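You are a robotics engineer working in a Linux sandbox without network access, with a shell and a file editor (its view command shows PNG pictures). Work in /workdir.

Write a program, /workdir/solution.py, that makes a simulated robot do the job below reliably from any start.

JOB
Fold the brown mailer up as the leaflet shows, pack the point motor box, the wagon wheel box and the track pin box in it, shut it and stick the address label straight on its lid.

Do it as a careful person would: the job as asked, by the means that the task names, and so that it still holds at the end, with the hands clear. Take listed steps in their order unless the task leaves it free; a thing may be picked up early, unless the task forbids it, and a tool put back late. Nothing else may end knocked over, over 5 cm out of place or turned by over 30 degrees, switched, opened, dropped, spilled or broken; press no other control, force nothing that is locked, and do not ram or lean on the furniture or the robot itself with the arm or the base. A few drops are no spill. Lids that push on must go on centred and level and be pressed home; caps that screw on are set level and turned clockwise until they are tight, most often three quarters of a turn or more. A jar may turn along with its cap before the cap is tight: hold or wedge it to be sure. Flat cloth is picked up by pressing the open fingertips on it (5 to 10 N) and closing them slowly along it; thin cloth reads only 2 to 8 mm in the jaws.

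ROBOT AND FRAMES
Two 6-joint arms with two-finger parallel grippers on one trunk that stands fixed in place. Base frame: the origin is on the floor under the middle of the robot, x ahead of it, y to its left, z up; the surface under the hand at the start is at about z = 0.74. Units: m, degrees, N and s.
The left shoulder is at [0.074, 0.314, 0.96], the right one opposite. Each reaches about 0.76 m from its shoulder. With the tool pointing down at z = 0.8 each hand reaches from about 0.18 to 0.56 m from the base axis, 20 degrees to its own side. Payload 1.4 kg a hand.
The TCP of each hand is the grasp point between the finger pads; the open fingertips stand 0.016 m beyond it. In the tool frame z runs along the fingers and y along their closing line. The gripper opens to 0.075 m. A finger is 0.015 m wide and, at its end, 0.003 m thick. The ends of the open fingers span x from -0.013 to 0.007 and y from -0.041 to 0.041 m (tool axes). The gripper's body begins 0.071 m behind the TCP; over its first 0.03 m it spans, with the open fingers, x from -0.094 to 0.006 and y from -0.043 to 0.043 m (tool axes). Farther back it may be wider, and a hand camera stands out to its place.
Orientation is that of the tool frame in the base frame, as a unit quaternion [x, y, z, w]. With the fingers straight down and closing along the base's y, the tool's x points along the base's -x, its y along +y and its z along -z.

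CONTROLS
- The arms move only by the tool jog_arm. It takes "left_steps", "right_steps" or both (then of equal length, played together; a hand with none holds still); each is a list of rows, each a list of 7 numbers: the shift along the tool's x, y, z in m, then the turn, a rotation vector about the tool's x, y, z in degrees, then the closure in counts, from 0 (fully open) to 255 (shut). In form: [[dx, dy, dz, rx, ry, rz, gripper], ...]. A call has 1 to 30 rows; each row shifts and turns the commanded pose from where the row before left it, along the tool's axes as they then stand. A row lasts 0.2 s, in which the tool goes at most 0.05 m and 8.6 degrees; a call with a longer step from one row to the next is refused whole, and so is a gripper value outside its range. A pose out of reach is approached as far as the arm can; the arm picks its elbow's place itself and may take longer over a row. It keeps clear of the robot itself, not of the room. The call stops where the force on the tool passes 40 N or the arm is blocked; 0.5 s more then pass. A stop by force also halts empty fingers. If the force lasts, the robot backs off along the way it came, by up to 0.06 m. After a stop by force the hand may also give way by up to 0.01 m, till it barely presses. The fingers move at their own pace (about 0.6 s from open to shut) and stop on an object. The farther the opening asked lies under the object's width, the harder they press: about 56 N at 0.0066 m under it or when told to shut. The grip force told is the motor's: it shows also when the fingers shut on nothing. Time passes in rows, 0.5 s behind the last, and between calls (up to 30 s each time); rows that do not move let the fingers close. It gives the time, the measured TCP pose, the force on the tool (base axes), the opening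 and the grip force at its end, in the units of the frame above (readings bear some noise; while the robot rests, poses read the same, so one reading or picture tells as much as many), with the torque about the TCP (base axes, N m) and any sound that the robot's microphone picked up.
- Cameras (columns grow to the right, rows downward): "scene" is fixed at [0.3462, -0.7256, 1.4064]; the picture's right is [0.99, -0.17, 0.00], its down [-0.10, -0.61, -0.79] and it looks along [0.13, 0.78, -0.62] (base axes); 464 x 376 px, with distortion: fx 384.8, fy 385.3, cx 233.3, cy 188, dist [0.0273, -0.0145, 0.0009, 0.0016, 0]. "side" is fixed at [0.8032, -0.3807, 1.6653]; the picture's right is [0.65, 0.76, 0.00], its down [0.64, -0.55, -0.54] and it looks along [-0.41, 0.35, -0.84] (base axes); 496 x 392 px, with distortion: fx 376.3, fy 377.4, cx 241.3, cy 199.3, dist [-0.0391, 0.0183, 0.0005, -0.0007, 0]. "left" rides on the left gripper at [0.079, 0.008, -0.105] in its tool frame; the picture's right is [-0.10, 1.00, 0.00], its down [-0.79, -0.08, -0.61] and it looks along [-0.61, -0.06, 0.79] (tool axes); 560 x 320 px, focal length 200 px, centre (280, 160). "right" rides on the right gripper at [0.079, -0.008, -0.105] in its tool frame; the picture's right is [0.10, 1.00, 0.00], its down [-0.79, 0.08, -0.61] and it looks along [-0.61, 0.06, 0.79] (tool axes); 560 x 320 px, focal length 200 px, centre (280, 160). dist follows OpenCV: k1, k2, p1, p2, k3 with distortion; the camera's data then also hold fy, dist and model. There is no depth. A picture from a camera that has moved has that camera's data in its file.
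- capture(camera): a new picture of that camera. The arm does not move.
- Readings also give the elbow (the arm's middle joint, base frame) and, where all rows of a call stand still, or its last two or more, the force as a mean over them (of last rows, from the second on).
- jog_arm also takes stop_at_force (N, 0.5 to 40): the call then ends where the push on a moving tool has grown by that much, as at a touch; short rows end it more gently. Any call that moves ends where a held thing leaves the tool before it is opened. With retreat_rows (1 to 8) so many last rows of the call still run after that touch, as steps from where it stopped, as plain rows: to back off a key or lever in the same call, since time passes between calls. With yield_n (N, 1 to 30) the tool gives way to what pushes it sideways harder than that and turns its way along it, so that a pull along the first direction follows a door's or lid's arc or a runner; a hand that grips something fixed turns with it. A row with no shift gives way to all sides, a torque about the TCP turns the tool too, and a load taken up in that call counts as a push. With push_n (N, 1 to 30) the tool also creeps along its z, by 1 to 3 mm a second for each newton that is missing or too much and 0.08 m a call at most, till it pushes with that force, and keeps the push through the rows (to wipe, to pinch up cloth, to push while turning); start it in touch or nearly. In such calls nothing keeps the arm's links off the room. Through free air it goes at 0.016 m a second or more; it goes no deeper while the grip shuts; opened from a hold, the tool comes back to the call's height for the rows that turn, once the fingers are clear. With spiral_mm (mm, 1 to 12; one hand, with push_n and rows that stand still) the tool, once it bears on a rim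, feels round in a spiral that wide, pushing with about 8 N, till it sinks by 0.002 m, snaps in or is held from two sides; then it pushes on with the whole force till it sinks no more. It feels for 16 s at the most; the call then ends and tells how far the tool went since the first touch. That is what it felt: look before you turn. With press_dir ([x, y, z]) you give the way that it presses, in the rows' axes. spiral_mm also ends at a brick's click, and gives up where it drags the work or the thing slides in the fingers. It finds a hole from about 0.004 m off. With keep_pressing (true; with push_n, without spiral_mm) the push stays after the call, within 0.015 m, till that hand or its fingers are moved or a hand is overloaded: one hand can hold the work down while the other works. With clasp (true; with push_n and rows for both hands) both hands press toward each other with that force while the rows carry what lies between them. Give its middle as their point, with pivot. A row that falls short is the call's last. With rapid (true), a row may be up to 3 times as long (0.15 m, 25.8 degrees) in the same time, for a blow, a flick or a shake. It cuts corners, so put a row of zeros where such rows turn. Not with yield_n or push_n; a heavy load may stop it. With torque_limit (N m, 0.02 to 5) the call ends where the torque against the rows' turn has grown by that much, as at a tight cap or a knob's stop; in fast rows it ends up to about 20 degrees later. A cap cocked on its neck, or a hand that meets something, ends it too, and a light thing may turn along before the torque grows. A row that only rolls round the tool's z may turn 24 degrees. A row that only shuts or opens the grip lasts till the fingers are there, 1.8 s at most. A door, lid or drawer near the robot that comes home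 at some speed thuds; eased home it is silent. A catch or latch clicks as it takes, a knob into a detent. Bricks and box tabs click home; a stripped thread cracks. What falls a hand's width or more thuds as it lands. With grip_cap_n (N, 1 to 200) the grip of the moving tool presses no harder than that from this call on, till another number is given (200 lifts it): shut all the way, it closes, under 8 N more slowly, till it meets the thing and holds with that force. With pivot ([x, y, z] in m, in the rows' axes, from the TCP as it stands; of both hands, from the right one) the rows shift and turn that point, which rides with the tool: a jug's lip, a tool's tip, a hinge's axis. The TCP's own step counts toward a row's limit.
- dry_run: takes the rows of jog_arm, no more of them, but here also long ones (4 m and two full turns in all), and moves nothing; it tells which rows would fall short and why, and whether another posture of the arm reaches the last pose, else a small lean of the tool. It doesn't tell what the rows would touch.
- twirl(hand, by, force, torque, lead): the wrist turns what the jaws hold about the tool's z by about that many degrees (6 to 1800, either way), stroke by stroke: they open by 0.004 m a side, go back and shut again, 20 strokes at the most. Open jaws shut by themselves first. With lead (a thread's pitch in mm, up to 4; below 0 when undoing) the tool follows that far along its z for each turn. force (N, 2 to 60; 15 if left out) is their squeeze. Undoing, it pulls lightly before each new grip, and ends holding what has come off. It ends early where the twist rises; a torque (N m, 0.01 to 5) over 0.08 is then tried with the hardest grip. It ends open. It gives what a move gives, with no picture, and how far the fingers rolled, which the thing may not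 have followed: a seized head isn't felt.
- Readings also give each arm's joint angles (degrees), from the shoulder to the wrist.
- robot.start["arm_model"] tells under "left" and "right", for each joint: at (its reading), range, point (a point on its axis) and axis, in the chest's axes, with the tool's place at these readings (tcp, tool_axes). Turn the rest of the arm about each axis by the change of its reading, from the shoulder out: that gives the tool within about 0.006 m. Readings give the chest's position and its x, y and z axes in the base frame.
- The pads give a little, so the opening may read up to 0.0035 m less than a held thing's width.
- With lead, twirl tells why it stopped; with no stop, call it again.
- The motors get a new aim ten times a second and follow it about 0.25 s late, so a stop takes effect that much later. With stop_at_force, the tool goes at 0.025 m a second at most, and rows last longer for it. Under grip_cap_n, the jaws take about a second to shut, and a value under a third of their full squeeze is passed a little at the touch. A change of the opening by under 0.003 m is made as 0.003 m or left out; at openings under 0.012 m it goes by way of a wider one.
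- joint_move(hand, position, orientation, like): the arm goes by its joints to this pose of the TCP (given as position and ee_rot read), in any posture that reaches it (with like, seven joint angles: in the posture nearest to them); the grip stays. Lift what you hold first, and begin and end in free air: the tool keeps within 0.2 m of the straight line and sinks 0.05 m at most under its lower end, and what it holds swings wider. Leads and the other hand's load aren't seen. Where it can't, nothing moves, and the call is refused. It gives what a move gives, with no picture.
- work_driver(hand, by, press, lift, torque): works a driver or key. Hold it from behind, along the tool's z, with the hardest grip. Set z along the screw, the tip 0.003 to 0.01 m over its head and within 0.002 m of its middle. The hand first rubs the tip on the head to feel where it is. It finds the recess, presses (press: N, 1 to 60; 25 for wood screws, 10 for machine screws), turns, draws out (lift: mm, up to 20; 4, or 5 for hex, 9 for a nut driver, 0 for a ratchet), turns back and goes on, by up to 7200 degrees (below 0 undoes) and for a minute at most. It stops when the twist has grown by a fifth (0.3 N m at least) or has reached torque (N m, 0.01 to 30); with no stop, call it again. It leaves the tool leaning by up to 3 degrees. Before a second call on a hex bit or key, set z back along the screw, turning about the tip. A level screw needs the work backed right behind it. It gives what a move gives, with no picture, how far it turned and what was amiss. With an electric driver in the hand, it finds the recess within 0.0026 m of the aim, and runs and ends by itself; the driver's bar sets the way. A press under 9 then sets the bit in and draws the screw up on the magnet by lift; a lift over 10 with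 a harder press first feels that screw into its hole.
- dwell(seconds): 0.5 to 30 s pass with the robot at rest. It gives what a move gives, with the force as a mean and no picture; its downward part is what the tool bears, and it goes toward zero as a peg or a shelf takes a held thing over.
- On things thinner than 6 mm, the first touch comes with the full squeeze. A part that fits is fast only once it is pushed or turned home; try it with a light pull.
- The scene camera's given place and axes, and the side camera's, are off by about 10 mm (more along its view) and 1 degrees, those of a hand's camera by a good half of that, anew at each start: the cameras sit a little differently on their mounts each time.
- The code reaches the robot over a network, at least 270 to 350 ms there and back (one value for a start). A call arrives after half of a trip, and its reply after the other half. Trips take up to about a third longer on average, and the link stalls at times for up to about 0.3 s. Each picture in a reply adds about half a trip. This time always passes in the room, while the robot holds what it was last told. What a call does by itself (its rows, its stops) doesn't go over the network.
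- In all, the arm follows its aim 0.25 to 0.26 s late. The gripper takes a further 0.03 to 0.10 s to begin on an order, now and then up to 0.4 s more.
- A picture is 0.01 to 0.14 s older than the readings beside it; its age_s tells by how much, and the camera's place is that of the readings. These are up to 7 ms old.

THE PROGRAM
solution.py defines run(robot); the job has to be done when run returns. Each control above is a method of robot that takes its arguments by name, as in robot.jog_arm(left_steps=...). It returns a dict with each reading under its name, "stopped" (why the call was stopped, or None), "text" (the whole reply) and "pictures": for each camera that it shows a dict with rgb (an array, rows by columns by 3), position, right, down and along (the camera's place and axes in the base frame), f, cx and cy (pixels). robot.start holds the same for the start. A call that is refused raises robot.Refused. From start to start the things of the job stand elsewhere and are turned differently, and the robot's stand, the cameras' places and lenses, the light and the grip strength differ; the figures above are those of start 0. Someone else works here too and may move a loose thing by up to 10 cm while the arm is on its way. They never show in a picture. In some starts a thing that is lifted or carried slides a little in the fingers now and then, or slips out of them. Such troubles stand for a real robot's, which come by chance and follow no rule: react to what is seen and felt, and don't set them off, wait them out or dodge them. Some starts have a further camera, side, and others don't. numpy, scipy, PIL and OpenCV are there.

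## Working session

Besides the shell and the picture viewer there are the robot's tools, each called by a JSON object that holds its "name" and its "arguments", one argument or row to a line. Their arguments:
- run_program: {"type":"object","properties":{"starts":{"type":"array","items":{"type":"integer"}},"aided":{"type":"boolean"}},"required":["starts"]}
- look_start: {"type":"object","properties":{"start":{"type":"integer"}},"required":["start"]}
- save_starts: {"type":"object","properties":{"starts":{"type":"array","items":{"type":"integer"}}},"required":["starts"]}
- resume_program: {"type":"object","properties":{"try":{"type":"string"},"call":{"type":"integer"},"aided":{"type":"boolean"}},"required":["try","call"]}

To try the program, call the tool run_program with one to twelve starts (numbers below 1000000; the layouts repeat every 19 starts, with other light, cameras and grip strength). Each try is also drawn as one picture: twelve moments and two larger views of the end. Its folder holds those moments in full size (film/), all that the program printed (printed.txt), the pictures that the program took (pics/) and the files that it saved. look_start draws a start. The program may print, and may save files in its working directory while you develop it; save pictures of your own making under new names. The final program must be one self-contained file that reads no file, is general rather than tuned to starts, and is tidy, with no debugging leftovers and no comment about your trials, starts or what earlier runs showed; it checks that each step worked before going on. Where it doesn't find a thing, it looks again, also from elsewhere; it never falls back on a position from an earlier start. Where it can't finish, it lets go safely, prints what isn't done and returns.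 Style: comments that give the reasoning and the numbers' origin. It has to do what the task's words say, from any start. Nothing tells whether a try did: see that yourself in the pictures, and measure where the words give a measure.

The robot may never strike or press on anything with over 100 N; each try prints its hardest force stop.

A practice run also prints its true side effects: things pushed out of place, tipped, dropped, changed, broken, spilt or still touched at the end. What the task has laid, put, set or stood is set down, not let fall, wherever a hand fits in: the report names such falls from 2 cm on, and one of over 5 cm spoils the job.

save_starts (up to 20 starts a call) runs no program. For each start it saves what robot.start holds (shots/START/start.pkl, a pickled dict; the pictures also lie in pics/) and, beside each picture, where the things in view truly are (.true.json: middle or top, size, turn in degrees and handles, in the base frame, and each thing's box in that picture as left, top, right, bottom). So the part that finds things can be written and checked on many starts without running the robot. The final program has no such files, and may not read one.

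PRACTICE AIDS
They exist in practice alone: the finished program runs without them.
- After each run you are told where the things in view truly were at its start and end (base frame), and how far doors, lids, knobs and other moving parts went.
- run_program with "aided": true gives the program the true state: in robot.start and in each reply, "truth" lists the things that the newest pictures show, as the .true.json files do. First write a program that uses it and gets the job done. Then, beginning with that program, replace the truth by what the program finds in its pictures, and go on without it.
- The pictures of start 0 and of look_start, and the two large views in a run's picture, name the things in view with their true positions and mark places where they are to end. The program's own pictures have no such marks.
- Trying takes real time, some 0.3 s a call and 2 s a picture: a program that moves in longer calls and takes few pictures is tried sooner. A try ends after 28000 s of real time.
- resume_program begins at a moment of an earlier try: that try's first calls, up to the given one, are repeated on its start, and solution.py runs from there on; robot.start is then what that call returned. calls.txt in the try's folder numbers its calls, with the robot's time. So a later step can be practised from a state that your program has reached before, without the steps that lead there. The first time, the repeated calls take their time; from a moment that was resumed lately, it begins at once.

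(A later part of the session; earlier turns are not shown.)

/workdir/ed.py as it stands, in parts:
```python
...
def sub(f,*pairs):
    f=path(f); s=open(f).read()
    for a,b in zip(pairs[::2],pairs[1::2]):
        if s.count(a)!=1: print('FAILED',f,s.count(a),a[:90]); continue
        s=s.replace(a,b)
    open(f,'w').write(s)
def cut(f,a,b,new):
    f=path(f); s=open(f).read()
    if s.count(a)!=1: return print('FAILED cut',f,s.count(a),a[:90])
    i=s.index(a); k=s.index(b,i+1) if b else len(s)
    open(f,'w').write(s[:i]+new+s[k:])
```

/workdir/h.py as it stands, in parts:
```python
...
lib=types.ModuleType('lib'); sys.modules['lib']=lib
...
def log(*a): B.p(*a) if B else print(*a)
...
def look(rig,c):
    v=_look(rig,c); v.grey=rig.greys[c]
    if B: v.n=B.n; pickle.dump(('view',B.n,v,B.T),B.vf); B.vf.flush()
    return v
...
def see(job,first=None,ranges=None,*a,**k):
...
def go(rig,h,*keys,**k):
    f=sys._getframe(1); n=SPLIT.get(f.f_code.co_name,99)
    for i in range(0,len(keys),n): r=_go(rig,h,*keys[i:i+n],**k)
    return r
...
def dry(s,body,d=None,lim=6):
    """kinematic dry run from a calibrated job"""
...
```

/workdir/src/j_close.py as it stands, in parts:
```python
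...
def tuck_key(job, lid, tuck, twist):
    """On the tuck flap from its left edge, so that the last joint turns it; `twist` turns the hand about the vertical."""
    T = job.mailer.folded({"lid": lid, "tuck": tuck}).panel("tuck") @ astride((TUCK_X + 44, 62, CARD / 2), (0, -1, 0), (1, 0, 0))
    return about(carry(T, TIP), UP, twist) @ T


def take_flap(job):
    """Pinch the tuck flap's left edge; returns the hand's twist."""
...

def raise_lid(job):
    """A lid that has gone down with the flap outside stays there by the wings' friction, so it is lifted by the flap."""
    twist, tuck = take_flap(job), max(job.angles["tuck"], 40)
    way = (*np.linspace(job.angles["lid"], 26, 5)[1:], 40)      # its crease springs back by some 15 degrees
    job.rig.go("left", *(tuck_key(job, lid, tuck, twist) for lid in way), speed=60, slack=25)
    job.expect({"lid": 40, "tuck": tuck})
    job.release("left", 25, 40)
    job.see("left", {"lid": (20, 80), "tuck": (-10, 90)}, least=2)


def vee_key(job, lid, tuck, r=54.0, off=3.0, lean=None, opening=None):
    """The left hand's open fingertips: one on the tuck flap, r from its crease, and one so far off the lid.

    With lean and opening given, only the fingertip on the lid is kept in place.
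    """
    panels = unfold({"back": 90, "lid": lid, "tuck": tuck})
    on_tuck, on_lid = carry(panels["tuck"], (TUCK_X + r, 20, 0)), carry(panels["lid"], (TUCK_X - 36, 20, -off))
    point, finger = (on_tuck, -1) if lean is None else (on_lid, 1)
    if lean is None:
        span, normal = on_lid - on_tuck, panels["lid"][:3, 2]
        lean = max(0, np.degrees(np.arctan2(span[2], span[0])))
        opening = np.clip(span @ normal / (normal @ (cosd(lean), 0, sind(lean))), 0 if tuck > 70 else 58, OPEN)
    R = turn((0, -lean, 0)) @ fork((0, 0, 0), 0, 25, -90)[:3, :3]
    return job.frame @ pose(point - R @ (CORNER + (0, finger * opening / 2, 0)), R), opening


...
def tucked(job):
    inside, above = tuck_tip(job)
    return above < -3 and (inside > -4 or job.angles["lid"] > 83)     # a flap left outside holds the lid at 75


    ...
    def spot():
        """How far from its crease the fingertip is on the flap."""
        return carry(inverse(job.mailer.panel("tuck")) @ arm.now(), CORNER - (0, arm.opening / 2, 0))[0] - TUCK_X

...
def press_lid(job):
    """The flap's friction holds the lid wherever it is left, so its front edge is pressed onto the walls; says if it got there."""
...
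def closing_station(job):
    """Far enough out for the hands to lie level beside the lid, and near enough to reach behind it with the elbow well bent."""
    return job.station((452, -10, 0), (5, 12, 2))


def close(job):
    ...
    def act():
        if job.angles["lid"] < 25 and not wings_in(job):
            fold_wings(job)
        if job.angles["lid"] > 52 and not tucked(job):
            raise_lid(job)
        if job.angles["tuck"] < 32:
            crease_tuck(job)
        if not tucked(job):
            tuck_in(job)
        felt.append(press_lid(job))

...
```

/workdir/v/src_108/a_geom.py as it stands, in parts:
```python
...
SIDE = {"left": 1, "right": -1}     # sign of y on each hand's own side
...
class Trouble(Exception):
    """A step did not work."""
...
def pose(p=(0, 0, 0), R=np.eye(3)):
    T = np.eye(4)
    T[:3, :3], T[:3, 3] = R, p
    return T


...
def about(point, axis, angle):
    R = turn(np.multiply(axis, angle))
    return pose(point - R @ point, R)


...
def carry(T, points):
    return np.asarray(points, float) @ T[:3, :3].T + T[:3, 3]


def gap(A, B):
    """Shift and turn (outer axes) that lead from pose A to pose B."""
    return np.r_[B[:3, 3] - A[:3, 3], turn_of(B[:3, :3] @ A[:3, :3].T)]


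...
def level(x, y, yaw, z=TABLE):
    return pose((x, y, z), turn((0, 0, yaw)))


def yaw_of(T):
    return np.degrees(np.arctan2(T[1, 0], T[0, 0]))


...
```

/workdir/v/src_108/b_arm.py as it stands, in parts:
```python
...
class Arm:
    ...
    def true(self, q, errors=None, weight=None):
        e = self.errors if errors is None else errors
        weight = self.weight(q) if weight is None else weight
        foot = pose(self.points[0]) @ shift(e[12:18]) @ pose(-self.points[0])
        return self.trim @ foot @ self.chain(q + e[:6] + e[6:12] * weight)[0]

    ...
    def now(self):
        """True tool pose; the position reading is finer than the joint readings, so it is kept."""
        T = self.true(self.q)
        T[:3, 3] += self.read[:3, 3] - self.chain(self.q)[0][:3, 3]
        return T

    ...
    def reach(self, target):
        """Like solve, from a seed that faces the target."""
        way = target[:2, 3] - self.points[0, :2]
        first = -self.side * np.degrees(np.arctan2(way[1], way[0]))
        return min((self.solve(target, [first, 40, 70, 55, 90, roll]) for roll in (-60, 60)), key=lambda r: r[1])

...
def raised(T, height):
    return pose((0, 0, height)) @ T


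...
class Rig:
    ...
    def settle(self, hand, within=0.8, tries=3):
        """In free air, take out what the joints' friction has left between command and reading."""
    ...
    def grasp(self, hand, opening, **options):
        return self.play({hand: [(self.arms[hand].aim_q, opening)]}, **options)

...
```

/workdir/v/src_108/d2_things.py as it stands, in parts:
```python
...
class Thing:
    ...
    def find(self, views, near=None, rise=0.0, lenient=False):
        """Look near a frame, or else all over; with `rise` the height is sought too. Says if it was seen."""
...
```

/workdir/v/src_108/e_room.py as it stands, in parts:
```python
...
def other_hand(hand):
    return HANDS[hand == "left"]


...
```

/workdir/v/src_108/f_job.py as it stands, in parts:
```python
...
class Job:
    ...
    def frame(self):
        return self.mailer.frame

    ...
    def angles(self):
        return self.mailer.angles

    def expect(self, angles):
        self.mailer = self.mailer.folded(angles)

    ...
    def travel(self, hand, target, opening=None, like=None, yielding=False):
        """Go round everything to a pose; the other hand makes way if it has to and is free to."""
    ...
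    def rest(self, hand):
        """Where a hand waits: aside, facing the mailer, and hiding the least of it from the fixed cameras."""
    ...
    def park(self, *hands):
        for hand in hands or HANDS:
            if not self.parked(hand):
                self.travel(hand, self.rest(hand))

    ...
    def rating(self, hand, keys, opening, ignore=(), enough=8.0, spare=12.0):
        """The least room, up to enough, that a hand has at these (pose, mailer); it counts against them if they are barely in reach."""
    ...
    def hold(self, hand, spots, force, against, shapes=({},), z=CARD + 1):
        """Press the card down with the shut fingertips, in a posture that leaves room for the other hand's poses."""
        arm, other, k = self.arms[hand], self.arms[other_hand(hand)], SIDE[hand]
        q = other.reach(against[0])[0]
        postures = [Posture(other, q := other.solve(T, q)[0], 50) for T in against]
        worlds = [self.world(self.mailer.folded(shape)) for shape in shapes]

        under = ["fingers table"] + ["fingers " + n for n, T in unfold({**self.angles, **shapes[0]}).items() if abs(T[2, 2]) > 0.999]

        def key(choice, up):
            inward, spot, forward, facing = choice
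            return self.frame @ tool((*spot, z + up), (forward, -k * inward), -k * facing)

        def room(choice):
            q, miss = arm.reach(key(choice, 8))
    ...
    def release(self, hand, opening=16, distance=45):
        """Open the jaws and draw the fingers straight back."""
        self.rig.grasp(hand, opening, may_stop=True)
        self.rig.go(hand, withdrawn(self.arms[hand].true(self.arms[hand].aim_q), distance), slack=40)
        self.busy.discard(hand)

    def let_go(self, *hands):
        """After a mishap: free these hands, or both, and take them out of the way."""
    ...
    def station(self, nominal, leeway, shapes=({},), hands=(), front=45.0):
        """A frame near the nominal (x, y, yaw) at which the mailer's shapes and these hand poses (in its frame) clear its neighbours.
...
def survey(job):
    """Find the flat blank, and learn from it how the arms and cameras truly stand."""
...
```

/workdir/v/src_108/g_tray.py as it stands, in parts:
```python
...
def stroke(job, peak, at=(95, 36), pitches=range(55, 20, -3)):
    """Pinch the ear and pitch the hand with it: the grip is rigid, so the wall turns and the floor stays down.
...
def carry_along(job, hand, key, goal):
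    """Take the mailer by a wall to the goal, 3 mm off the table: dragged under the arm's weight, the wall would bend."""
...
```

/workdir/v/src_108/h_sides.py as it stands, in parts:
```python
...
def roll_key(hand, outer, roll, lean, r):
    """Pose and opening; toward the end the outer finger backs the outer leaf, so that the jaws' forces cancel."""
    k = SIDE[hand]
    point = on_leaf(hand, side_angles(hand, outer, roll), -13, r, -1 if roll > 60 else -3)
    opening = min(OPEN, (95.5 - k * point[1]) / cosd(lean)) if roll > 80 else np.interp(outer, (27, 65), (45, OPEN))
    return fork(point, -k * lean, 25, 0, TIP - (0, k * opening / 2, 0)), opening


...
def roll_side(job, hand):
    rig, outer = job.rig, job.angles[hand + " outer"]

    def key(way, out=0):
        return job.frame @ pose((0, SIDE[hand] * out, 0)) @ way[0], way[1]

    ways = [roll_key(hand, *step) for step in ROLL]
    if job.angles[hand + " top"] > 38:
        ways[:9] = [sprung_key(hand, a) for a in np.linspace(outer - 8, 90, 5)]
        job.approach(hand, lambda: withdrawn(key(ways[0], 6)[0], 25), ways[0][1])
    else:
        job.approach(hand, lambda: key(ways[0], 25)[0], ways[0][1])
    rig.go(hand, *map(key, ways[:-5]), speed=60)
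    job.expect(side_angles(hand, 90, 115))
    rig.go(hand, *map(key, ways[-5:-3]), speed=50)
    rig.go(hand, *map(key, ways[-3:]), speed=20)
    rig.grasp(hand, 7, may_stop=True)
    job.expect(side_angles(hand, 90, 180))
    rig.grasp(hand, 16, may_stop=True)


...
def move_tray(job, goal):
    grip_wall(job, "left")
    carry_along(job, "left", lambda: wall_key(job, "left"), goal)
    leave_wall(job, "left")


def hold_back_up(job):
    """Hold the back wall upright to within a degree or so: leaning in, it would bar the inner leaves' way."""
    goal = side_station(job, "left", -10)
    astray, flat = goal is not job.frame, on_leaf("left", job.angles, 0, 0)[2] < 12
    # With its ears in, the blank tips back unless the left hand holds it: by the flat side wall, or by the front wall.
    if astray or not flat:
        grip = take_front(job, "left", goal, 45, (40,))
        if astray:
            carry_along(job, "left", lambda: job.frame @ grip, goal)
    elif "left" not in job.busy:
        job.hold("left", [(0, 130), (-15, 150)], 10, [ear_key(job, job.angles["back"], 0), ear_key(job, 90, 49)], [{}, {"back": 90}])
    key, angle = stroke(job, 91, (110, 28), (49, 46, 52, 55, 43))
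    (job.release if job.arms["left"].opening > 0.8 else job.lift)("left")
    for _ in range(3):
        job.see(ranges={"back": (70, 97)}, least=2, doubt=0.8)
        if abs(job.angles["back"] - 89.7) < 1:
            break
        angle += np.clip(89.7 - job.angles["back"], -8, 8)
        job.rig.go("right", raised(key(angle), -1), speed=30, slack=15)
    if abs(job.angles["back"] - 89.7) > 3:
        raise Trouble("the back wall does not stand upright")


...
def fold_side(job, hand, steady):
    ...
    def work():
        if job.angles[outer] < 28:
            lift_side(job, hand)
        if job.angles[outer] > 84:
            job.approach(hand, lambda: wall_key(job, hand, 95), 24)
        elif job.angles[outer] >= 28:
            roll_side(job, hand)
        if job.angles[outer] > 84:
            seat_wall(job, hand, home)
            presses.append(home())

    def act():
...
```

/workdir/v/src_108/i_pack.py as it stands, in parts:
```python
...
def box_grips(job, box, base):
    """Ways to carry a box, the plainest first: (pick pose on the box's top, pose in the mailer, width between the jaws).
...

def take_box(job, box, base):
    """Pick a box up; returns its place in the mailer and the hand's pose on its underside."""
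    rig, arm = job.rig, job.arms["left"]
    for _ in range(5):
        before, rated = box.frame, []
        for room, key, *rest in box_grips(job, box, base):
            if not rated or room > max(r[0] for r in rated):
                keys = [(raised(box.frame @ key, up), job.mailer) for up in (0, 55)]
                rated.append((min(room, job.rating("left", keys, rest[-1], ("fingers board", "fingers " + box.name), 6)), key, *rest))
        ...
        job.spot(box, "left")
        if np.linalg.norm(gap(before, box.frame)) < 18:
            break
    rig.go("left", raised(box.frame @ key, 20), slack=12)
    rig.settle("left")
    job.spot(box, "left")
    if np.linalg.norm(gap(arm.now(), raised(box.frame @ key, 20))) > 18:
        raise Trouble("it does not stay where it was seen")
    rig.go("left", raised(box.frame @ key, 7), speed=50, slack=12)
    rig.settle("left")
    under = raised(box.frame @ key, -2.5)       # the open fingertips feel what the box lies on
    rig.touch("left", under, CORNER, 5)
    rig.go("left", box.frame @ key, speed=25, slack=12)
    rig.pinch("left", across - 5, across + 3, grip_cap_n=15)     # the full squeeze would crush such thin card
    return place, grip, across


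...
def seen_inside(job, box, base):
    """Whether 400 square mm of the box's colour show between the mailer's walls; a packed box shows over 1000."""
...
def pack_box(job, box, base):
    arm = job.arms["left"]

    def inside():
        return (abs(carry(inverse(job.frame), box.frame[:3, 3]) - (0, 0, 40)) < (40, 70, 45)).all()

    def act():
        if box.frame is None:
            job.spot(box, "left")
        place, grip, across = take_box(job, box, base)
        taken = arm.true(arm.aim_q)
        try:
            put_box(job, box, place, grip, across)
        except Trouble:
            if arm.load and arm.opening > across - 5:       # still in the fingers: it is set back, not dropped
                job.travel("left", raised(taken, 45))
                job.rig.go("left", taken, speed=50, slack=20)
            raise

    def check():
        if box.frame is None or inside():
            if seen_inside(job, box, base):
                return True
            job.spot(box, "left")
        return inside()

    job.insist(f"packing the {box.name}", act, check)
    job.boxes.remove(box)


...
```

```bash
cd /workdir && ./lg 109_102 tuck last 45 170; ./lg 109_111 tuck last 24 170
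```

```text
CHECK tuck 737 1465s cpu56 [466 -11] -1
[743] approach 4v 0.43/434 moved[10.3 -7.8 -1.2] e[3 -1 -1] lid=42/69
[748] approach 4v 0.47/482 moved[10.2 -7.1 1.3] e[3 -1 -0] lid=42/70
[753] approach 4v 0.49/485 moved[16.3 -6.9 0.3] e[-1 -1 -0] lid=42/68
 !! shutting the lid: it does not stay where it was seen
[758] check 2v 0.77/341 moved[3.2 2.6 -1.7] e[1 -1 -1] lid=55/54 tuck=40/40
[760] approach 1v 0.70/203 moved[-2.5 3.3 0.3] e[-1 2 -0] lid=57/54 tuck=39/40
[770] raise_lid 2v 0.72/469 moved[8.1 -5.1 -0.6] e[2 1 -0] lid=43/40 tuck=37/38
 !! shutting the lid: the right hand cannot reach [586 -83 829], by 15 mm
[782] check 2v 0.78/475 e[3 -1 -0] lid=44/40 tuck=33/38
[784] approach 1v 0.85/104 moved[-7.5 -2.4 0.2] e[-5 -3 0] 
 !! shutting the lid: the right hand cannot reach [575 -59 808], by 8 mm
[793] check 2v 0.78/473 moved[6.9 2.4 0.1] e[2 -1 0] lid=44/40 tuck=34/38
[797] approach 3v 0.63/353 e[3 -0 0] 
 !! shutting the lid: the right hand cannot reach [586 -83 829], by 16 mm
[802] check 2v 0.79/478 e[3 -0 0] lid=44/40 tuck=34/38
lib.Defeat: shutting the lid

CHECK tuck 745 1525s cpu64 [466 -10] -1
[751] approach 4v 0.45/349 moved[8.8 -5.3 0.7] e[1 -2 -0] lid=40/69
 !! shutting the lid: forced
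[764] check 2v 0.83/305 moved[13.1 -8.8 2 ] e[14 -11 2] lid=76/76 tuck=31/31
[767] approach 2v 0.80/457 e[1 -2 -1] lid=76/76 tuck=31/31
 !! shutting the lid: the left hand has shut to 0 mm, not on what it should hold
[777] check 2v 0.75/289 moved[3.7 -8.6 1.7] e[4 -11 1] lid=67/66 tuck=30/31
[780] approach 2v 0.75/421 e[1 -2 0] lid=67/66 tuck=30/31
[790] raise_lid 2v 0.76/467 moved[7 2.8 0.1] e[2 -2 0] lid=43/42 tuck=35/36
 !! shutting the lid: the right hand cannot reach [579 -82 841]
[796] check 3v 0.78/538 e[2 -2 0] lid=44/42 tuck=32/36
 !! shutting the lid: the right hand cannot reach [579 -83 841]
[798] check 2v 0.77/440 e[2 -3 0] lid=43 tuck=33/36
lib.Defeat: shutting the lid
```

```bash
cd /workdir && for f in runs/09[458]_start*/log.txt runs/10[89]_start*/log.txt; do grep -q "CHECK tray" $f && echo "$(echo $f | sed 's/runs.//; s/_start/_/; s/.log.txt//') $(awk '/^CHECK tray/{p=1} p{print} /^CHECK pin/{p=0}' $f | grep -E '!!|inside|thud' | sed -E 's/ +/ /g; s/packing the//; s/the left arm was stopped on its way: stopped in//; s/ \(left hand\): the held thing left the tool.*//; s/inside 0 ([0-9]+)\.[0-9]/\1/' | cut -c1-60 | tr '\n' ';')"; done | grep '!!' | cut -c1-260; ls -d runs/09[458]_start* runs/10[89]_start* | wc -l; python3 - <<'E'
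import glob
print(sum('CHECK tray' in open(f).read() for p in ('09[458]','10[89]') for f in glob.glob(f'/workdir/runs/{p}_start*/log.txt')))
E
```

```text
094_46  !!  point motor box: the left hand cannot reach [534. 501. ; !!  point motor box: the left hand cannot reach [535. 501. ; !!  point motor box: the left hand cannot reach [535. 501. ; !!  point motor box: the left hand cannot reach [534. 501. ;
094_49  !!  track pin box: the left hand cannot reach [303. 281. 85;
094_53  !!  point motor box: the left hand cannot reach [269. 322. ; !!  point motor box: the left hand cannot reach [218. 354. ; !!  point motor box: the left hand cannot reach [218. 352. ; !!  point motor box: the left hand cannot reach [218. 353. ;
094_54  !!  wagon wheel box: the left hand cannot reach [370. 411. ; !!  wagon wheel box: the left hand cannot reach [370. 413. ; !!  wagon wheel box: the left hand cannot reach [370. 411. ; !!  wagon wheel box: the left hand cannot reach [370. 411. ;
094_55  !!  point motor box: the left hand cannot reach [567. 272. ; !!  point motor box: the left hand cannot reach [496. 304. ; !!  point motor box: the left hand cannot reach [478. 288. ; !!  point motor box: the left hand cannot reach [475. 285. ;
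095_59  NOTE 709 heard thud; !!  track pin box:  row 9;
095_61  !!  track pin box: it does not stay where it was seen;
095_64  NOTE 586 heard thud; !!  wagon wheel box:  row 11; NOTE 655 heard thud; !!  track pin box:  row 9;
098_77  !!  point motor box: the move was stopped: stopped in row 2; 0; !!  point motor box:  row 1; 0; !!  point motor box:  row 4; 0; 2165; !!  wagon wheel box: the left hand has shut to 49 mm, not o; 1736; 1350;
098_88  1874; !!  wagon wheel box: it does not stay where it was seen; 1400; 1174;
108_102  2106; 1484; !!  track pin box: it does not stay where it was seen; 1481;
108_105  1817; 1400; !!  track pin box: it does not stay where it was seen; 1357;
108_113  1967; !!  wagon wheel box: it does not stay where it was seen; 1567; 1347;
109_103  2374; NOTE 638 heard thud; !!  wagon wheel box:  row 14; 12; !!  wagon wheel box: it does not stay where it was seen; !!  wagon wheel box: it does not stay where it was seen; !!  wagon wheel box: it does not stay where it was seen;
109_106  1864; 1604; NOTE 670 heard thud; !!  track pin box:  row 15; 27; 1473;
109_107  1363; !!  wagon wheel box: it does not stay where it was seen; !!  wagon wheel box: it does not stay where it was seen; !!  wagon wheel box:  row 5; 43; 1600; 1574;
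60
53
```

```bash
cd /workdir && cp -r src v/src_109 && cat > e1.py <<'E'
from ed import *
# 1. tipped blank: leave with open jaws before holding
sub('f_job','''        arm, other, k = self.arms[hand], self.arms[other_hand(hand)], SIDE[hand]
        q = other.reach(against[0])[0]
''','''        arm, other, k = self.arms[hand], self.arms[other_hand(hand)], SIDE[hand]
        if self.tipped:
            self.let_go(hand)       # a wall that it has just let go of may have risen between its fingers
        q = other.reach(against[0])[0]
''')
# 2. back wall and sprung walls
sub('h_sides','''def hold_back_up(job):
    """Hold the back wall upright to within a degree or so: leaning in, it would bar the inner leaves' way."""
''','''UPRIGHT = 88.6      # beyond 91.5 degrees the back wall's edge is in a side wall's way, and below 85 its ear's


def hold_back_up(job):
    """The right hand holds the back wall upright by its ear."""
''',
'''stroke(job, 91, (110, 28)''','''stroke(job, UPRIGHT + 1.3, (110, 28)''',
'''        if abs(job.angles["back"] - 89.7) < 1:
            break
        angle += np.clip(89.7 - job.angles["back"], -8, 8)
''','''        if abs(job.angles["back"] - UPRIGHT) < 1.2:
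            break
        angle += np.clip(UPRIGHT - job.angles["back"], -8, 8)
''',
'''    if abs(job.angles["back"] - 89.7) > 3:''','''    if abs(job.angles["back"] - UPRIGHT) > 3:''',
'''    ways = [roll_key(hand, *step) for step in ROLL]
    if job.angles[hand + " top"] > 38:
''','''    # How a sprung wall's bend is shared between its creases is not known, so the fingertip keeps off the leaf's edge.
    sprung = job.angles[hand + " top"] > 38
    ways = [roll_key(hand, *step, min(r, 59) if sprung else r) for *step, r in ROLL]
    if sprung:
''',
'''        elif job.angles[outer] >= 28:
            roll_side(job, hand)
''','''        elif job.angles[outer] >= 28:
            if hand == "left" and presses == [False]:       # the back wall may lean in more than it seems to
                crease, holder = carry(job.frame, (HALF_X, 0, 0)), job.arms["right"]
                rig.go("right", about(crease, job.frame[:3, 1], 2) @ holder.true(holder.aim_q), speed=30, slack=15)
            roll_side(job, hand)
''')
# 3. boxes
cut('i_pack','def take_box(','    rig.go("left", raised(box.frame @ key, 7)','''def step_aside(job, y):
    """Move the mailer 55 mm away from a box that has dropped at this y, unless that has been done before."""
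    if abs(job.frame[1, 3] + 10) < 30:
        move_tray(job, job.station((452, job.frame[1, 3] + 55 * np.sign(job.frame[1, 3] - y), 0), (5, 12, 2)))
        job.park("left")


def take_box(job, box, base):
    """Pick a box up; returns its place in the mailer and the hand's pose on its underside."""
    rig, arm = job.rig, job.arms["left"]

    def best_grip():
        rated = []
        for room, key, *rest in box_grips(job, box, base):
            if not rated or room > max(r[0] for r in rated):
                keys = [(raised(box.frame @ key, up), job.mailer) for up in (0, 55)]
                rated.append((min(room, job.rating("left", keys, rest[-1], ("fingers board", "fingers " + box.name), 6)), key, *rest))
                if rated[-1][0] >= 6:
                    break
        return max(rated, key=lambda r: r[0])

    if np.linalg.norm(gap(job.frame, box.frame)[:2]) < 180 and best_grip()[0] < 5:
        step_aside(job, box.frame[1, 3])
    for _ in range(5):
        before = box.frame
        room, key, place, grip, across, opening = best_grip()
        B_LOG("    grip", round(room), box.name, yaw_of(key) - 180, key[2, 2], across)
        job.travel("left", raised(box.frame @ key, 55), opening)
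        job.spot(box, "left")
        if np.linalg.norm(gap(before, box.frame)) < 18:
            break
    before, up = box.frame, 20
    rig.go("left", raised(before @ key, up), slack=12)
    rig.settle("left")
    if not box.find([rig.look("left")], before, rise=2) or box.quality < 0.55:      # moved, or only in the hand's shade
        B_LOG("    shade", 0, box.quality)
        box.frame, up = before, 55
        rig.go("left", raised(before @ key, up), slack=12)
        job.spot(box, "left")
    if np.linalg.norm(gap(arm.now(), raised(box.frame @ key, up))) > 18:
        raise Trouble("it does not stay where it was seen")
''')
sub('i_pack','''            if seen_inside(job, box, base):
                return True
            job.spot(box, "left")
''','''            if seen_inside(job, box, base):
                return True
            try:
                job.spot(box, "left")
            except Trouble:     # it may lean on the wall that it was carried toward, or be hidden by it
                step_aside(job, job.frame[1, 3] + HALF_Y)
                job.spot(box, "left")
''')
# 4. closing
cut('j_close','def raise_lid(','def vee_key(','''def reset_lid(job):
    """Draw the mailer back to its place by the flap, and lift the lid.

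    Pushing on the lid drives the mailer away, and a lid that has gone down with the flap outside
    stays there by the wings' friction.
    """
    twist, lid, tuck = take_flap(job), job.angles["lid"], max(job.angles["tuck"], 30)
    home = pose(gap(job.frame, closing_station(job))[:3]) @ job.frame       # the wrist has no room to turn it too
    carry_along(job, "left", lambda: tuck_key(job, lid, tuck, twist), home)
    if lid > 46:
        way = (*np.linspace(lid, 26, 5)[1:], 40)        # its crease springs back by some 15 degrees
        job.rig.go("left", *(tuck_key(job, a, max(tuck, 40), twist) for a in way), speed=60, slack=25)
        job.expect({"lid": 40, "tuck": max(tuck, 40)})
    job.release("left", 25, 40)
    job.see("left", {"lid": (20, 80), "tuck": (-10, 90)}, least=2)


''')
sub('j_close','''        if job.angles["lid"] > 52 and not tucked(job):
            raise_lid(job)
''','''        if (job.angles["lid"] > 52 or job.frame[0, 3] > 478 or abs(job.frame[1, 3]) > 60) and not tucked(job):
            reset_lid(job)
''')
E
python3 e1.py; grep -n "def gap" -A6 src/a_geom.py; cat runs/109_start102/solution.py; grep -n "def pick" -A12 h.py | cut -c1-220; cat t86.py
```

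```text
74:def gap(A, B):
75-    """Shift and turn (outer axes) that lead from pose A to pose B."""
76-    return np.r_[B[:3, 3] - A[:3, 3], turn_of(B[:3, :3] @ A[:3, :3].T)]
77-
78-
79-def between(A, B, t):
80-    d = gap(A, B) * t
import os; os.environ['OPENBLAS_NUM_THREADS']='1'
import sys; sys.path.insert(0,'/workdir')
import h as H
from h import *
cv2.setNumThreads(1)
def body0(job):
    survey(job)
    mode=int(job.frame[0,3])%3; log('MODE',mode); real=H.lib.tuck_in
    def forced(job):
        H.lib.tuck_in=real; H.lib.press_lid(job); raise Trouble('forced')
    if mode==1: H.lib.tuck_in=forced
    fold_ends(job)
    fold_sides(job)
    pack(job)
    close(job)
    stick_label(job)
def run(robot): pick(robot,[(None,body0)])
167:def pick(robot,cases):
168-    ck,body=min(cases,key=lambda c:abs((pickle.load(open(c[0],'rb'))[1].rig.reply['t'] if c[0] else 0)-robot.start['t'])); runner(robot,body,ck)
import os; os.environ['OPENBLAS_NUM_THREADS']='1'
from h import *
import multiprocessing as mp
def f(d):
    s=int(d.split('start')[1].split('/')[0])
    def body(job):
        for a in job.arms.values(): a.trim=np.eye(4)
        job.busy.clear(); job.park()
        for X,W,lid,tuck in ((462,-3,75,45),(470,-15,58,50),(470,-15,72,32)):
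            job.mailer=Mailer(level(X,-12,W),job.angles); job.expect({'lid':lid,'tuck':tuck}); lib.raise_lid(job); job.park()
    dry(s,body,d,lim=10)
mp.Pool(2).map(f,sorted(glob.glob(sys.argv[1])),1)
```

```bash
cd /workdir && sed -i 's/((462,-3,75,45),(470,-15,58,50),(470,-15,72,32))/((505,-3,75,31),(490,-12,42,35),(485,8,58,50))/; s/lib.raise_lid/lib.reset_lid/' t86.py && timeout 400 python3 t86.py 'runs/109_start1[01][0-3]/ck_tuck.pkl' 2>&1 | cut -c1-400 | tail -20
cat > t93.py <<'E'
import os; os.environ['OPENBLAS_NUM_THREADS']='1'
from h import *
n,job,T=pickle.load(open('runs/109_start103/ck_last.pkl','rb'))
def body(job):
    for a in job.arms.values(): a.trim=np.eye(4)
    job.busy.clear(); job.park(); b=job.boxes[0]; b.frame=level(407,110,0,756); F=b.frame
    job.spot=lambda *a,**k:0; b.find=lambda *a,**k:False; b.quality=0
    r=lib.take_box(job,b,20); print(job.frame[:3,3],yaw_of(job.frame))
dry(103,body,'runs/109_start103/ck_last.pkl',lim=10)
E
timeout 200 python3 t93.py 2>&1 | cut -c1-300 | tail
```

```text
102  | 
110  | 
111  | 
[452.  -64.7 740. ] -9.593160592614019e-13
103  | carry_along:l:left wing=10
```

```bash
cd /workdir && cat > body.txt <<'E'
survey(job)
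mode=int(job.frame[0,3]*7)%4; log('MODE',mode); real=H.lib.tuck_in; put=H.lib.put_box
def forced(job):
    H.lib.tuck_in=real; H.lib.press_lid(job); raise Trouble('forced')
def dropped(job,box,place,grip,across):
    if 'wheel' not in box.name: return put(job,box,place,grip,across)
    H.lib.put_box=put; arm=job.arms['left']; box.frame=None
    job.rig.go('left',raised(arm.true(arm.aim_q),45),slack=20)
    job.travel('left',job.frame@pose((-35,112,75))@grip,0); job.rig.grasp('left',OPEN,grip_cap_n=200); raise Trouble('forced drop')
if mode==1: H.lib.tuck_in=forced
if mode==2: H.lib.UPRIGHT=92.4
if mode==3: H.lib.put_box=dropped
>fold_ends
E
./mk "$(cat body.txt)"; tail -8 solution.py
```

```text
    if mode==2: H.lib.UPRIGHT=92.4
    if mode==3: H.lib.put_box=dropped
    fold_ends(job)
    fold_sides(job)
    pack(job)
    close(job)
    stick_label(job)
def run(robot): pick(robot,[(None,body0)])
```

{"name": "run_program", "arguments": {
  "starts": [115,116,117,118,119,120,121,122,124,125,126,127],
  "aided": true
}}

```text
start 115: the program ran to its end; ended at 1123 s after 768 calls; force stops 0; side effects: none; picture: runs/110_start115/film.png
truly, at the start (base frame, m): brown mailer middle [0.28, 0.033, 0.741], turned -68.0 degrees; point motor box middle [0.299, 0.508, 0.754], turned 14.0 degrees; brown mailer inside top [0.284, 0.034, 0.743], turned -68.0 degrees; wagon wheel box middle [0.318, 0.429, 0.754], turned 14.0 degrees; track pin box middle [0.338, 0.349, 0.754], turned 14.0 degrees; address label middle [0.411, -0.299, 0.815], turned -113.0 degrees; brown mailer front wall middle [0.194, -0.001, 0.741], turned to -0.0 degrees (shut 90.0, open 0.0); order board middle [0.318, 0.431, 0.743], turned 14.0 degrees; brown mailer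 back wall middle [0.367, 0.067, 0.741], turned to -0.0 degrees (shut 90.0, open 0.0); brown mailer right outer wall middle [0.328, -0.088, 0.741], turned to -0.0 degrees (shut 90.0, open 0.0); brown mailer right front ear middle [0.237, -0.108, 0.741], turned to -0.0 degrees (shut 90.0, open 0.0); brown mailer left outer wall middle [0.232, 0.154, 0.741], turned to -0.0 degrees (shut 90.0, open 0.0); brown mailer left front ear middle [0.153, 0.106, 0.741], turned to -0.0 degrees (shut 90.0, open 0.0); brown mailer left lid wing middle [0.411, 0.202, 0.741], turned to 0.0 degrees (shut 90.0, open 0.0); brown mailer right back ear middle [0.408, -0.041, 0.741], turned to 0.0 degrees (shut 90.0, open 0.0); brown mailer left back ear middle [0.323, 0.174, 0.741], turned to 0.0 degrees (shut 90.0, open 0.0)
truly, at the end (base frame, m): brown mailer middle [0.457, -0.004, 0.741], turned -90.0 degrees; point motor box middle [0.467, -0.011, 0.751], turned 0.0 degrees; brown mailer inside top [0.461, -0.004, 0.743], turned -90.0 degrees; wagon wheel box middle [0.474, -0.008, 0.768], turned 1.0 degrees; track pin box middle [0.339, 0.351, 0.754], turned 13.0 degrees; address label middle [0.411, -0.299, 0.815], turned -113.0 degrees; order board middle [0.32, 0.432, 0.743], turned 13.0 degrees; label feeder middle [0.451, -0.316, 0.777], turned -113.0 degrees; brown mailer right lid wing middle [0.516, -0.113, 0.869], turned to 0.1 degrees (shut 90.0, open 0.0); brown mailer right wall top middle [0.457, -0.095, 0.815], turned to 80.7 degrees (shut 90.0, open 0.0); brown mailer left lid wing middle [0.515, 0.105, 0.869], turned to 0.0 degrees (shut 90.0, open 0.0); brown mailer left wall top middle [0.456, 0.086, 0.815], turned to 80.2 degrees (shut 90.0, open 0.0); brown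 mailer right outer wall middle [0.457, -0.098, 0.778], turned to 89.7 degrees (shut 90.0, open 0.0); brown mailer right inner wall middle [0.457, -0.091, 0.78], turned to 98.7 degrees (shut 90.0, open 0.0); brown mailer left inner wall middle [0.456, 0.082, 0.78], turned to 99.2 degrees (shut 90.0, open 0.0); brown mailer tuck flap middle [0.518, -0.004, 0.957], turned to -0.4 degrees (shut 90.0, open 0.0)
truly, parts that move: brown mailer front wall turns from 90 (shut) to 0 (open) degrees: -0 at the start, -0 to 154.3 on the way, 89.3 at the end; brown mailer back wall turns from 90 (shut) to 0 (open) degrees: -0 at the start, -0 to 92.4 on the way, 89.2 at the end; brown mailer right outer wall turns from 90 (shut) to 0 (open) degrees: -0 at the start, -0.9 to 90.3 on the way, 89.7 at the end; brown mailer right front ear turns from 90 (shut) to 0 (open) degrees: -0 at the start, -46.9 to 160.9 on the way, 89.5 at the end; brown mailer left outer wall turns from 90 (shut) to 0 (open) degrees: -0 at the start, -0.1 to 90.3 on the way, 89.7 at the end; brown mailer left front ear turns from 90 (shut) to 0 (open) degrees: -0 at the start, -46.9 to 161.3 on the way, 89.5 at the end; brown mailer left lid wing turns from 90 (shut) to 0 (open) degrees: 0 at the start, 0 to 0.5 on the way, 0 at the end; brown mailer right back ear turns from 90 (shut) to 0 (open) degrees: 0 at the start, 0 to 163.8 on the way, 89.5 at the end

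start 116: the program ran to its end; ended at 1370 s after 937 calls; force stops 2, the hardest at 40 N; side effects: none; picture: runs/110_start116/film.png
truly, at the start (base frame, m): brown mailer middle [0.381, -0.021, 0.741], turned -90.0 degrees; point motor box middle [0.488, 0.444, 0.754], turned -35.0 degrees; brown mailer inside top [0.385, -0.021, 0.743], turned -90.0 degrees; wagon wheel box middle [0.441, 0.376, 0.754], turned -35.0 degrees; track pin box middle [0.394, 0.309, 0.754], turned -35.0 degrees; address label middle [0.452, -0.401, 0.815], turned -81.0 degrees; brown mailer left inner wall middle [0.381, 0.188, 0.741], turned to 0.0 degrees (shut 90.0, open 0.0); brown mailer left wall top middle [0.381, 0.148, 0.741], turned to 0.0 degrees (shut 90.0, open 0.0); brown mailer left front ear middle [0.289, 0.094, 0.741], turned to -0.0 degrees (shut 90.0, open 0.0); brown mailer left outer wall middle [0.381, 0.109, 0.741], turned to -0.0 degrees (shut 90.0, open 0.0); order board middle [0.442, 0.378, 0.743], turned -35.0 degrees; label feeder middle [0.494, -0.394, 0.777], turned -81.0 degrees; brown mailer left back ear middle [0.473, 0.094, 0.741], turned to 0.0 degrees (shut 90.0, open 0.0); brown mailer right inner wall middle [0.381, -0.231, 0.741], turned to 0.0 degrees (shut 90.0, open 0.0); brown mailer right wall top middle [0.381, -0.191, 0.741], turned to 0.0 degrees (shut 90.0, open 0.0); brown mailer front wall middle [0.288, -0.022, 0.741], turned to 0.0 degrees (shut 90.0, open 0.0)
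truly, at the end (base frame, m): address label middle [0.454, -0.031, 0.814], turned -104.0 degrees; order board middle [0.447, 0.379, 0.743], turned -35.0 degrees; brown mailer left wall top middle [0.486, 0.077, 0.814], turned to 93.1 degrees (shut 90.0, open 0.0); label feeder middle [0.495, -0.394, 0.777], turned -81.0 degrees; brown mailer left outer wall middle [0.487, 0.08, 0.778], turned to 89.6 degrees (shut 90.0, open 0.0); brown mailer left inner wall middle [0.485, 0.073, 0.778], turned to 86.3 degrees (shut 90.0, open 0.0); brown mailer left lid wing middle [0.486, 0.069, 0.785], turned to 89.2 degrees (shut 90.0, open 0.0); brown mailer front wall middle [0.408, 0.005, 0.778], turned to 89.3 degrees (shut 90.0, open 0.0); brown mailer tuck flap middle [0.411, 0.004, 0.777], turned to 88.2 degrees (shut 90.0, open 0.0); brown mailer lid middle [0.463, -0.01, 0.812], turned to 91.4 degrees (shut 90.0, open 0.0)
truly, parts that move: brown mailer left inner wall turns from 90 (shut) to 0 (open) degrees: 0 at the start, -0.5 to 109.4 on the way, 86.3 at the end; brown mailer left wall top turns from 90 (shut) to 0 (open) degrees: 0 at the start, -0.7 to 99 on the way, 93.1 at the end; brown mailer left front ear turns from 90 (shut) to 0 (open) degrees: -0 at the start, -50.8 to 160.5 on the way, 89.5 at the end; brown mailer left outer wall turns from 90 (shut) to 0 (open) degrees: -0 at the start, -1.1 to 90.3 on the way, 89.6 at the end; brown mailer left back ear turns from 90 (shut) to 0 (open) degrees: 0 at the start, 0 to 163.1 on the way, 89.5 at the end; brown mailer right inner wall turns from 90 (shut) to 0 (open) degrees: 0 at the start, -1.3 to 110.4 on the way, 86.8 at the end; brown mailer right wall top turns from 90 (shut) to 0 (open) degrees: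 0 at the start, -1.3 to 99.4 on the way, 92.9 at the end; brown mailer front wall turns from 90 (shut) to 0 (open) degrees: 0 at the start, 0 to 155.4 on the way, 89.3 at the end

start 117: the program ran to its end; ended at 1302 s after 898 calls; force stops 0; side effects: none; picture: runs/110_start117/film.png
truly, at the start (base frame, m): brown mailer middle [0.43, -0.065, 0.741], turned -92.0 degrees; point motor box middle [0.617, 0.411, 0.754], turned 10.0 degrees; brown mailer inside top [0.434, -0.065, 0.743], turned -92.0 degrees; wagon wheel box middle [0.63, 0.33, 0.754], turned 10.0 degrees; track pin box middle [0.644, 0.25, 0.754], turned 10.0 degrees; address label middle [0.527, -0.446, 0.815], turned -95.0 degrees; brown mailer right inner wall middle [0.421, -0.274, 0.741], turned to 0.0 degrees (shut 90.0, open 0.0); brown mailer right wall top middle [0.423, -0.235, 0.741], turned to 0.0 degrees (shut 90.0, open 0.0); brown mailer right front ear middle [0.334, -0.177, 0.741], turned to -0.0 degrees (shut 90.0, open 0.0); label feeder middle [0.57, -0.45, 0.777], turned -95.0 degrees; brown mailer right outer wall middle [0.425, -0.195, 0.741], turned to -0.0 degrees (shut 90.0, open 0.0); brown mailer right back ear middle [0.517, -0.184, 0.741], turned to 0.0 degrees (shut 90.0, open 0.0)
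truly, at the end (base frame, m): track pin box middle [0.479, -0.025, 0.784], turned -34.0 degrees; address label middle [0.527, -0.446, 0.815], turned -95.0 degrees; label feeder middle [0.57, -0.45, 0.777], turned -95.0 degrees; brown mailer right wall top middle [0.417, -0.096, 0.814], turned to 93.8 degrees (shut 90.0, open 0.0); brown mailer right lid wing middle [0.416, -0.087, 0.817], turned to 88.7 degrees (shut 90.0, open 0.0); brown mailer right outer wall middle [0.415, -0.099, 0.778], turned to 89.6 degrees (shut 90.0, open 0.0); brown mailer right inner wall middle [0.418, -0.092, 0.778], turned to 85.6 degrees (shut 90.0, open 0.0); brown mailer tuck flap middle [0.399, 0.019, 0.861], turned to 41.5 degrees (shut 90.0, open 0.0); order board middle [0.634, 0.331, 0.743], turned 10.0 degrees; brown mailer left lid wing middle [0.499, 0.056, 0.817], turned to 88.7 degrees (shut 90.0, open 0.0); brown mailer left wall top middle [0.507, 0.06, 0.814], turned to 93.1 degrees (shut 90.0, open 0.0); brown mailer lid middle [0.468, -0.021, 0.841], turned to 60.0 degrees (shut 90.0, open 0.0); brown mailer left outer wall middle [0.509, 0.063, 0.778], turned to 89.6 degrees (shut 90.0, open 0.0); brown mailer front wall middle [0.413, 0.01, 0.778], turned to 90.3 degrees (shut 90.0, open 0.0); brown mailer back wall middle [0.51, -0.046, 0.778], turned to 90.8 degrees (shut 90.0, open 0.0)
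truly, parts that move: brown mailer right inner wall turns from 90 (shut) to 0 (open) degrees: 0 at the start, -0.6 to 109.1 on the way, 85.6 at the end; brown mailer right wall top turns from 90 (shut) to 0 (open) degrees: 0 at the start, -0.6 to 99.2 on the way, 93.8 at the end; brown mailer right front ear turns from 90 (shut) to 0 (open) degrees: -0 at the start, -72.3 to 160.9 on the way, 89.5 at the end; brown mailer right outer wall turns from 90 (shut) to 0 (open) degrees: -0 at the start, -0.2 to 90.3 on the way, 89.6 at the end; brown mailer right back ear turns from 90 (shut) to 0 (open) degrees: 0 at the start, 0 to 165.8 on the way, 89.5 at the end; brown mailer left inner wall turns from 90 (shut) to 0 (open) degrees: 0 at the start, -0.4 to 111.1 on the way, 86.1 at the end; brown mailer left wall top turns from 90 (shut) to 0 (open) degrees: 0 at the start, -0.3 to 97.5 on the way, 93.1 at the end; brown mailer left front ear turns from 90 (shut) to 0 (open) degrees: -0 at the start, -72.3 to 160.7 on the way, 89.5 at the end

start 118: the program ran to its end; ended at 1246 s after 851 calls; force stops 0; side effects: none; picture: runs/110_start118/film.png
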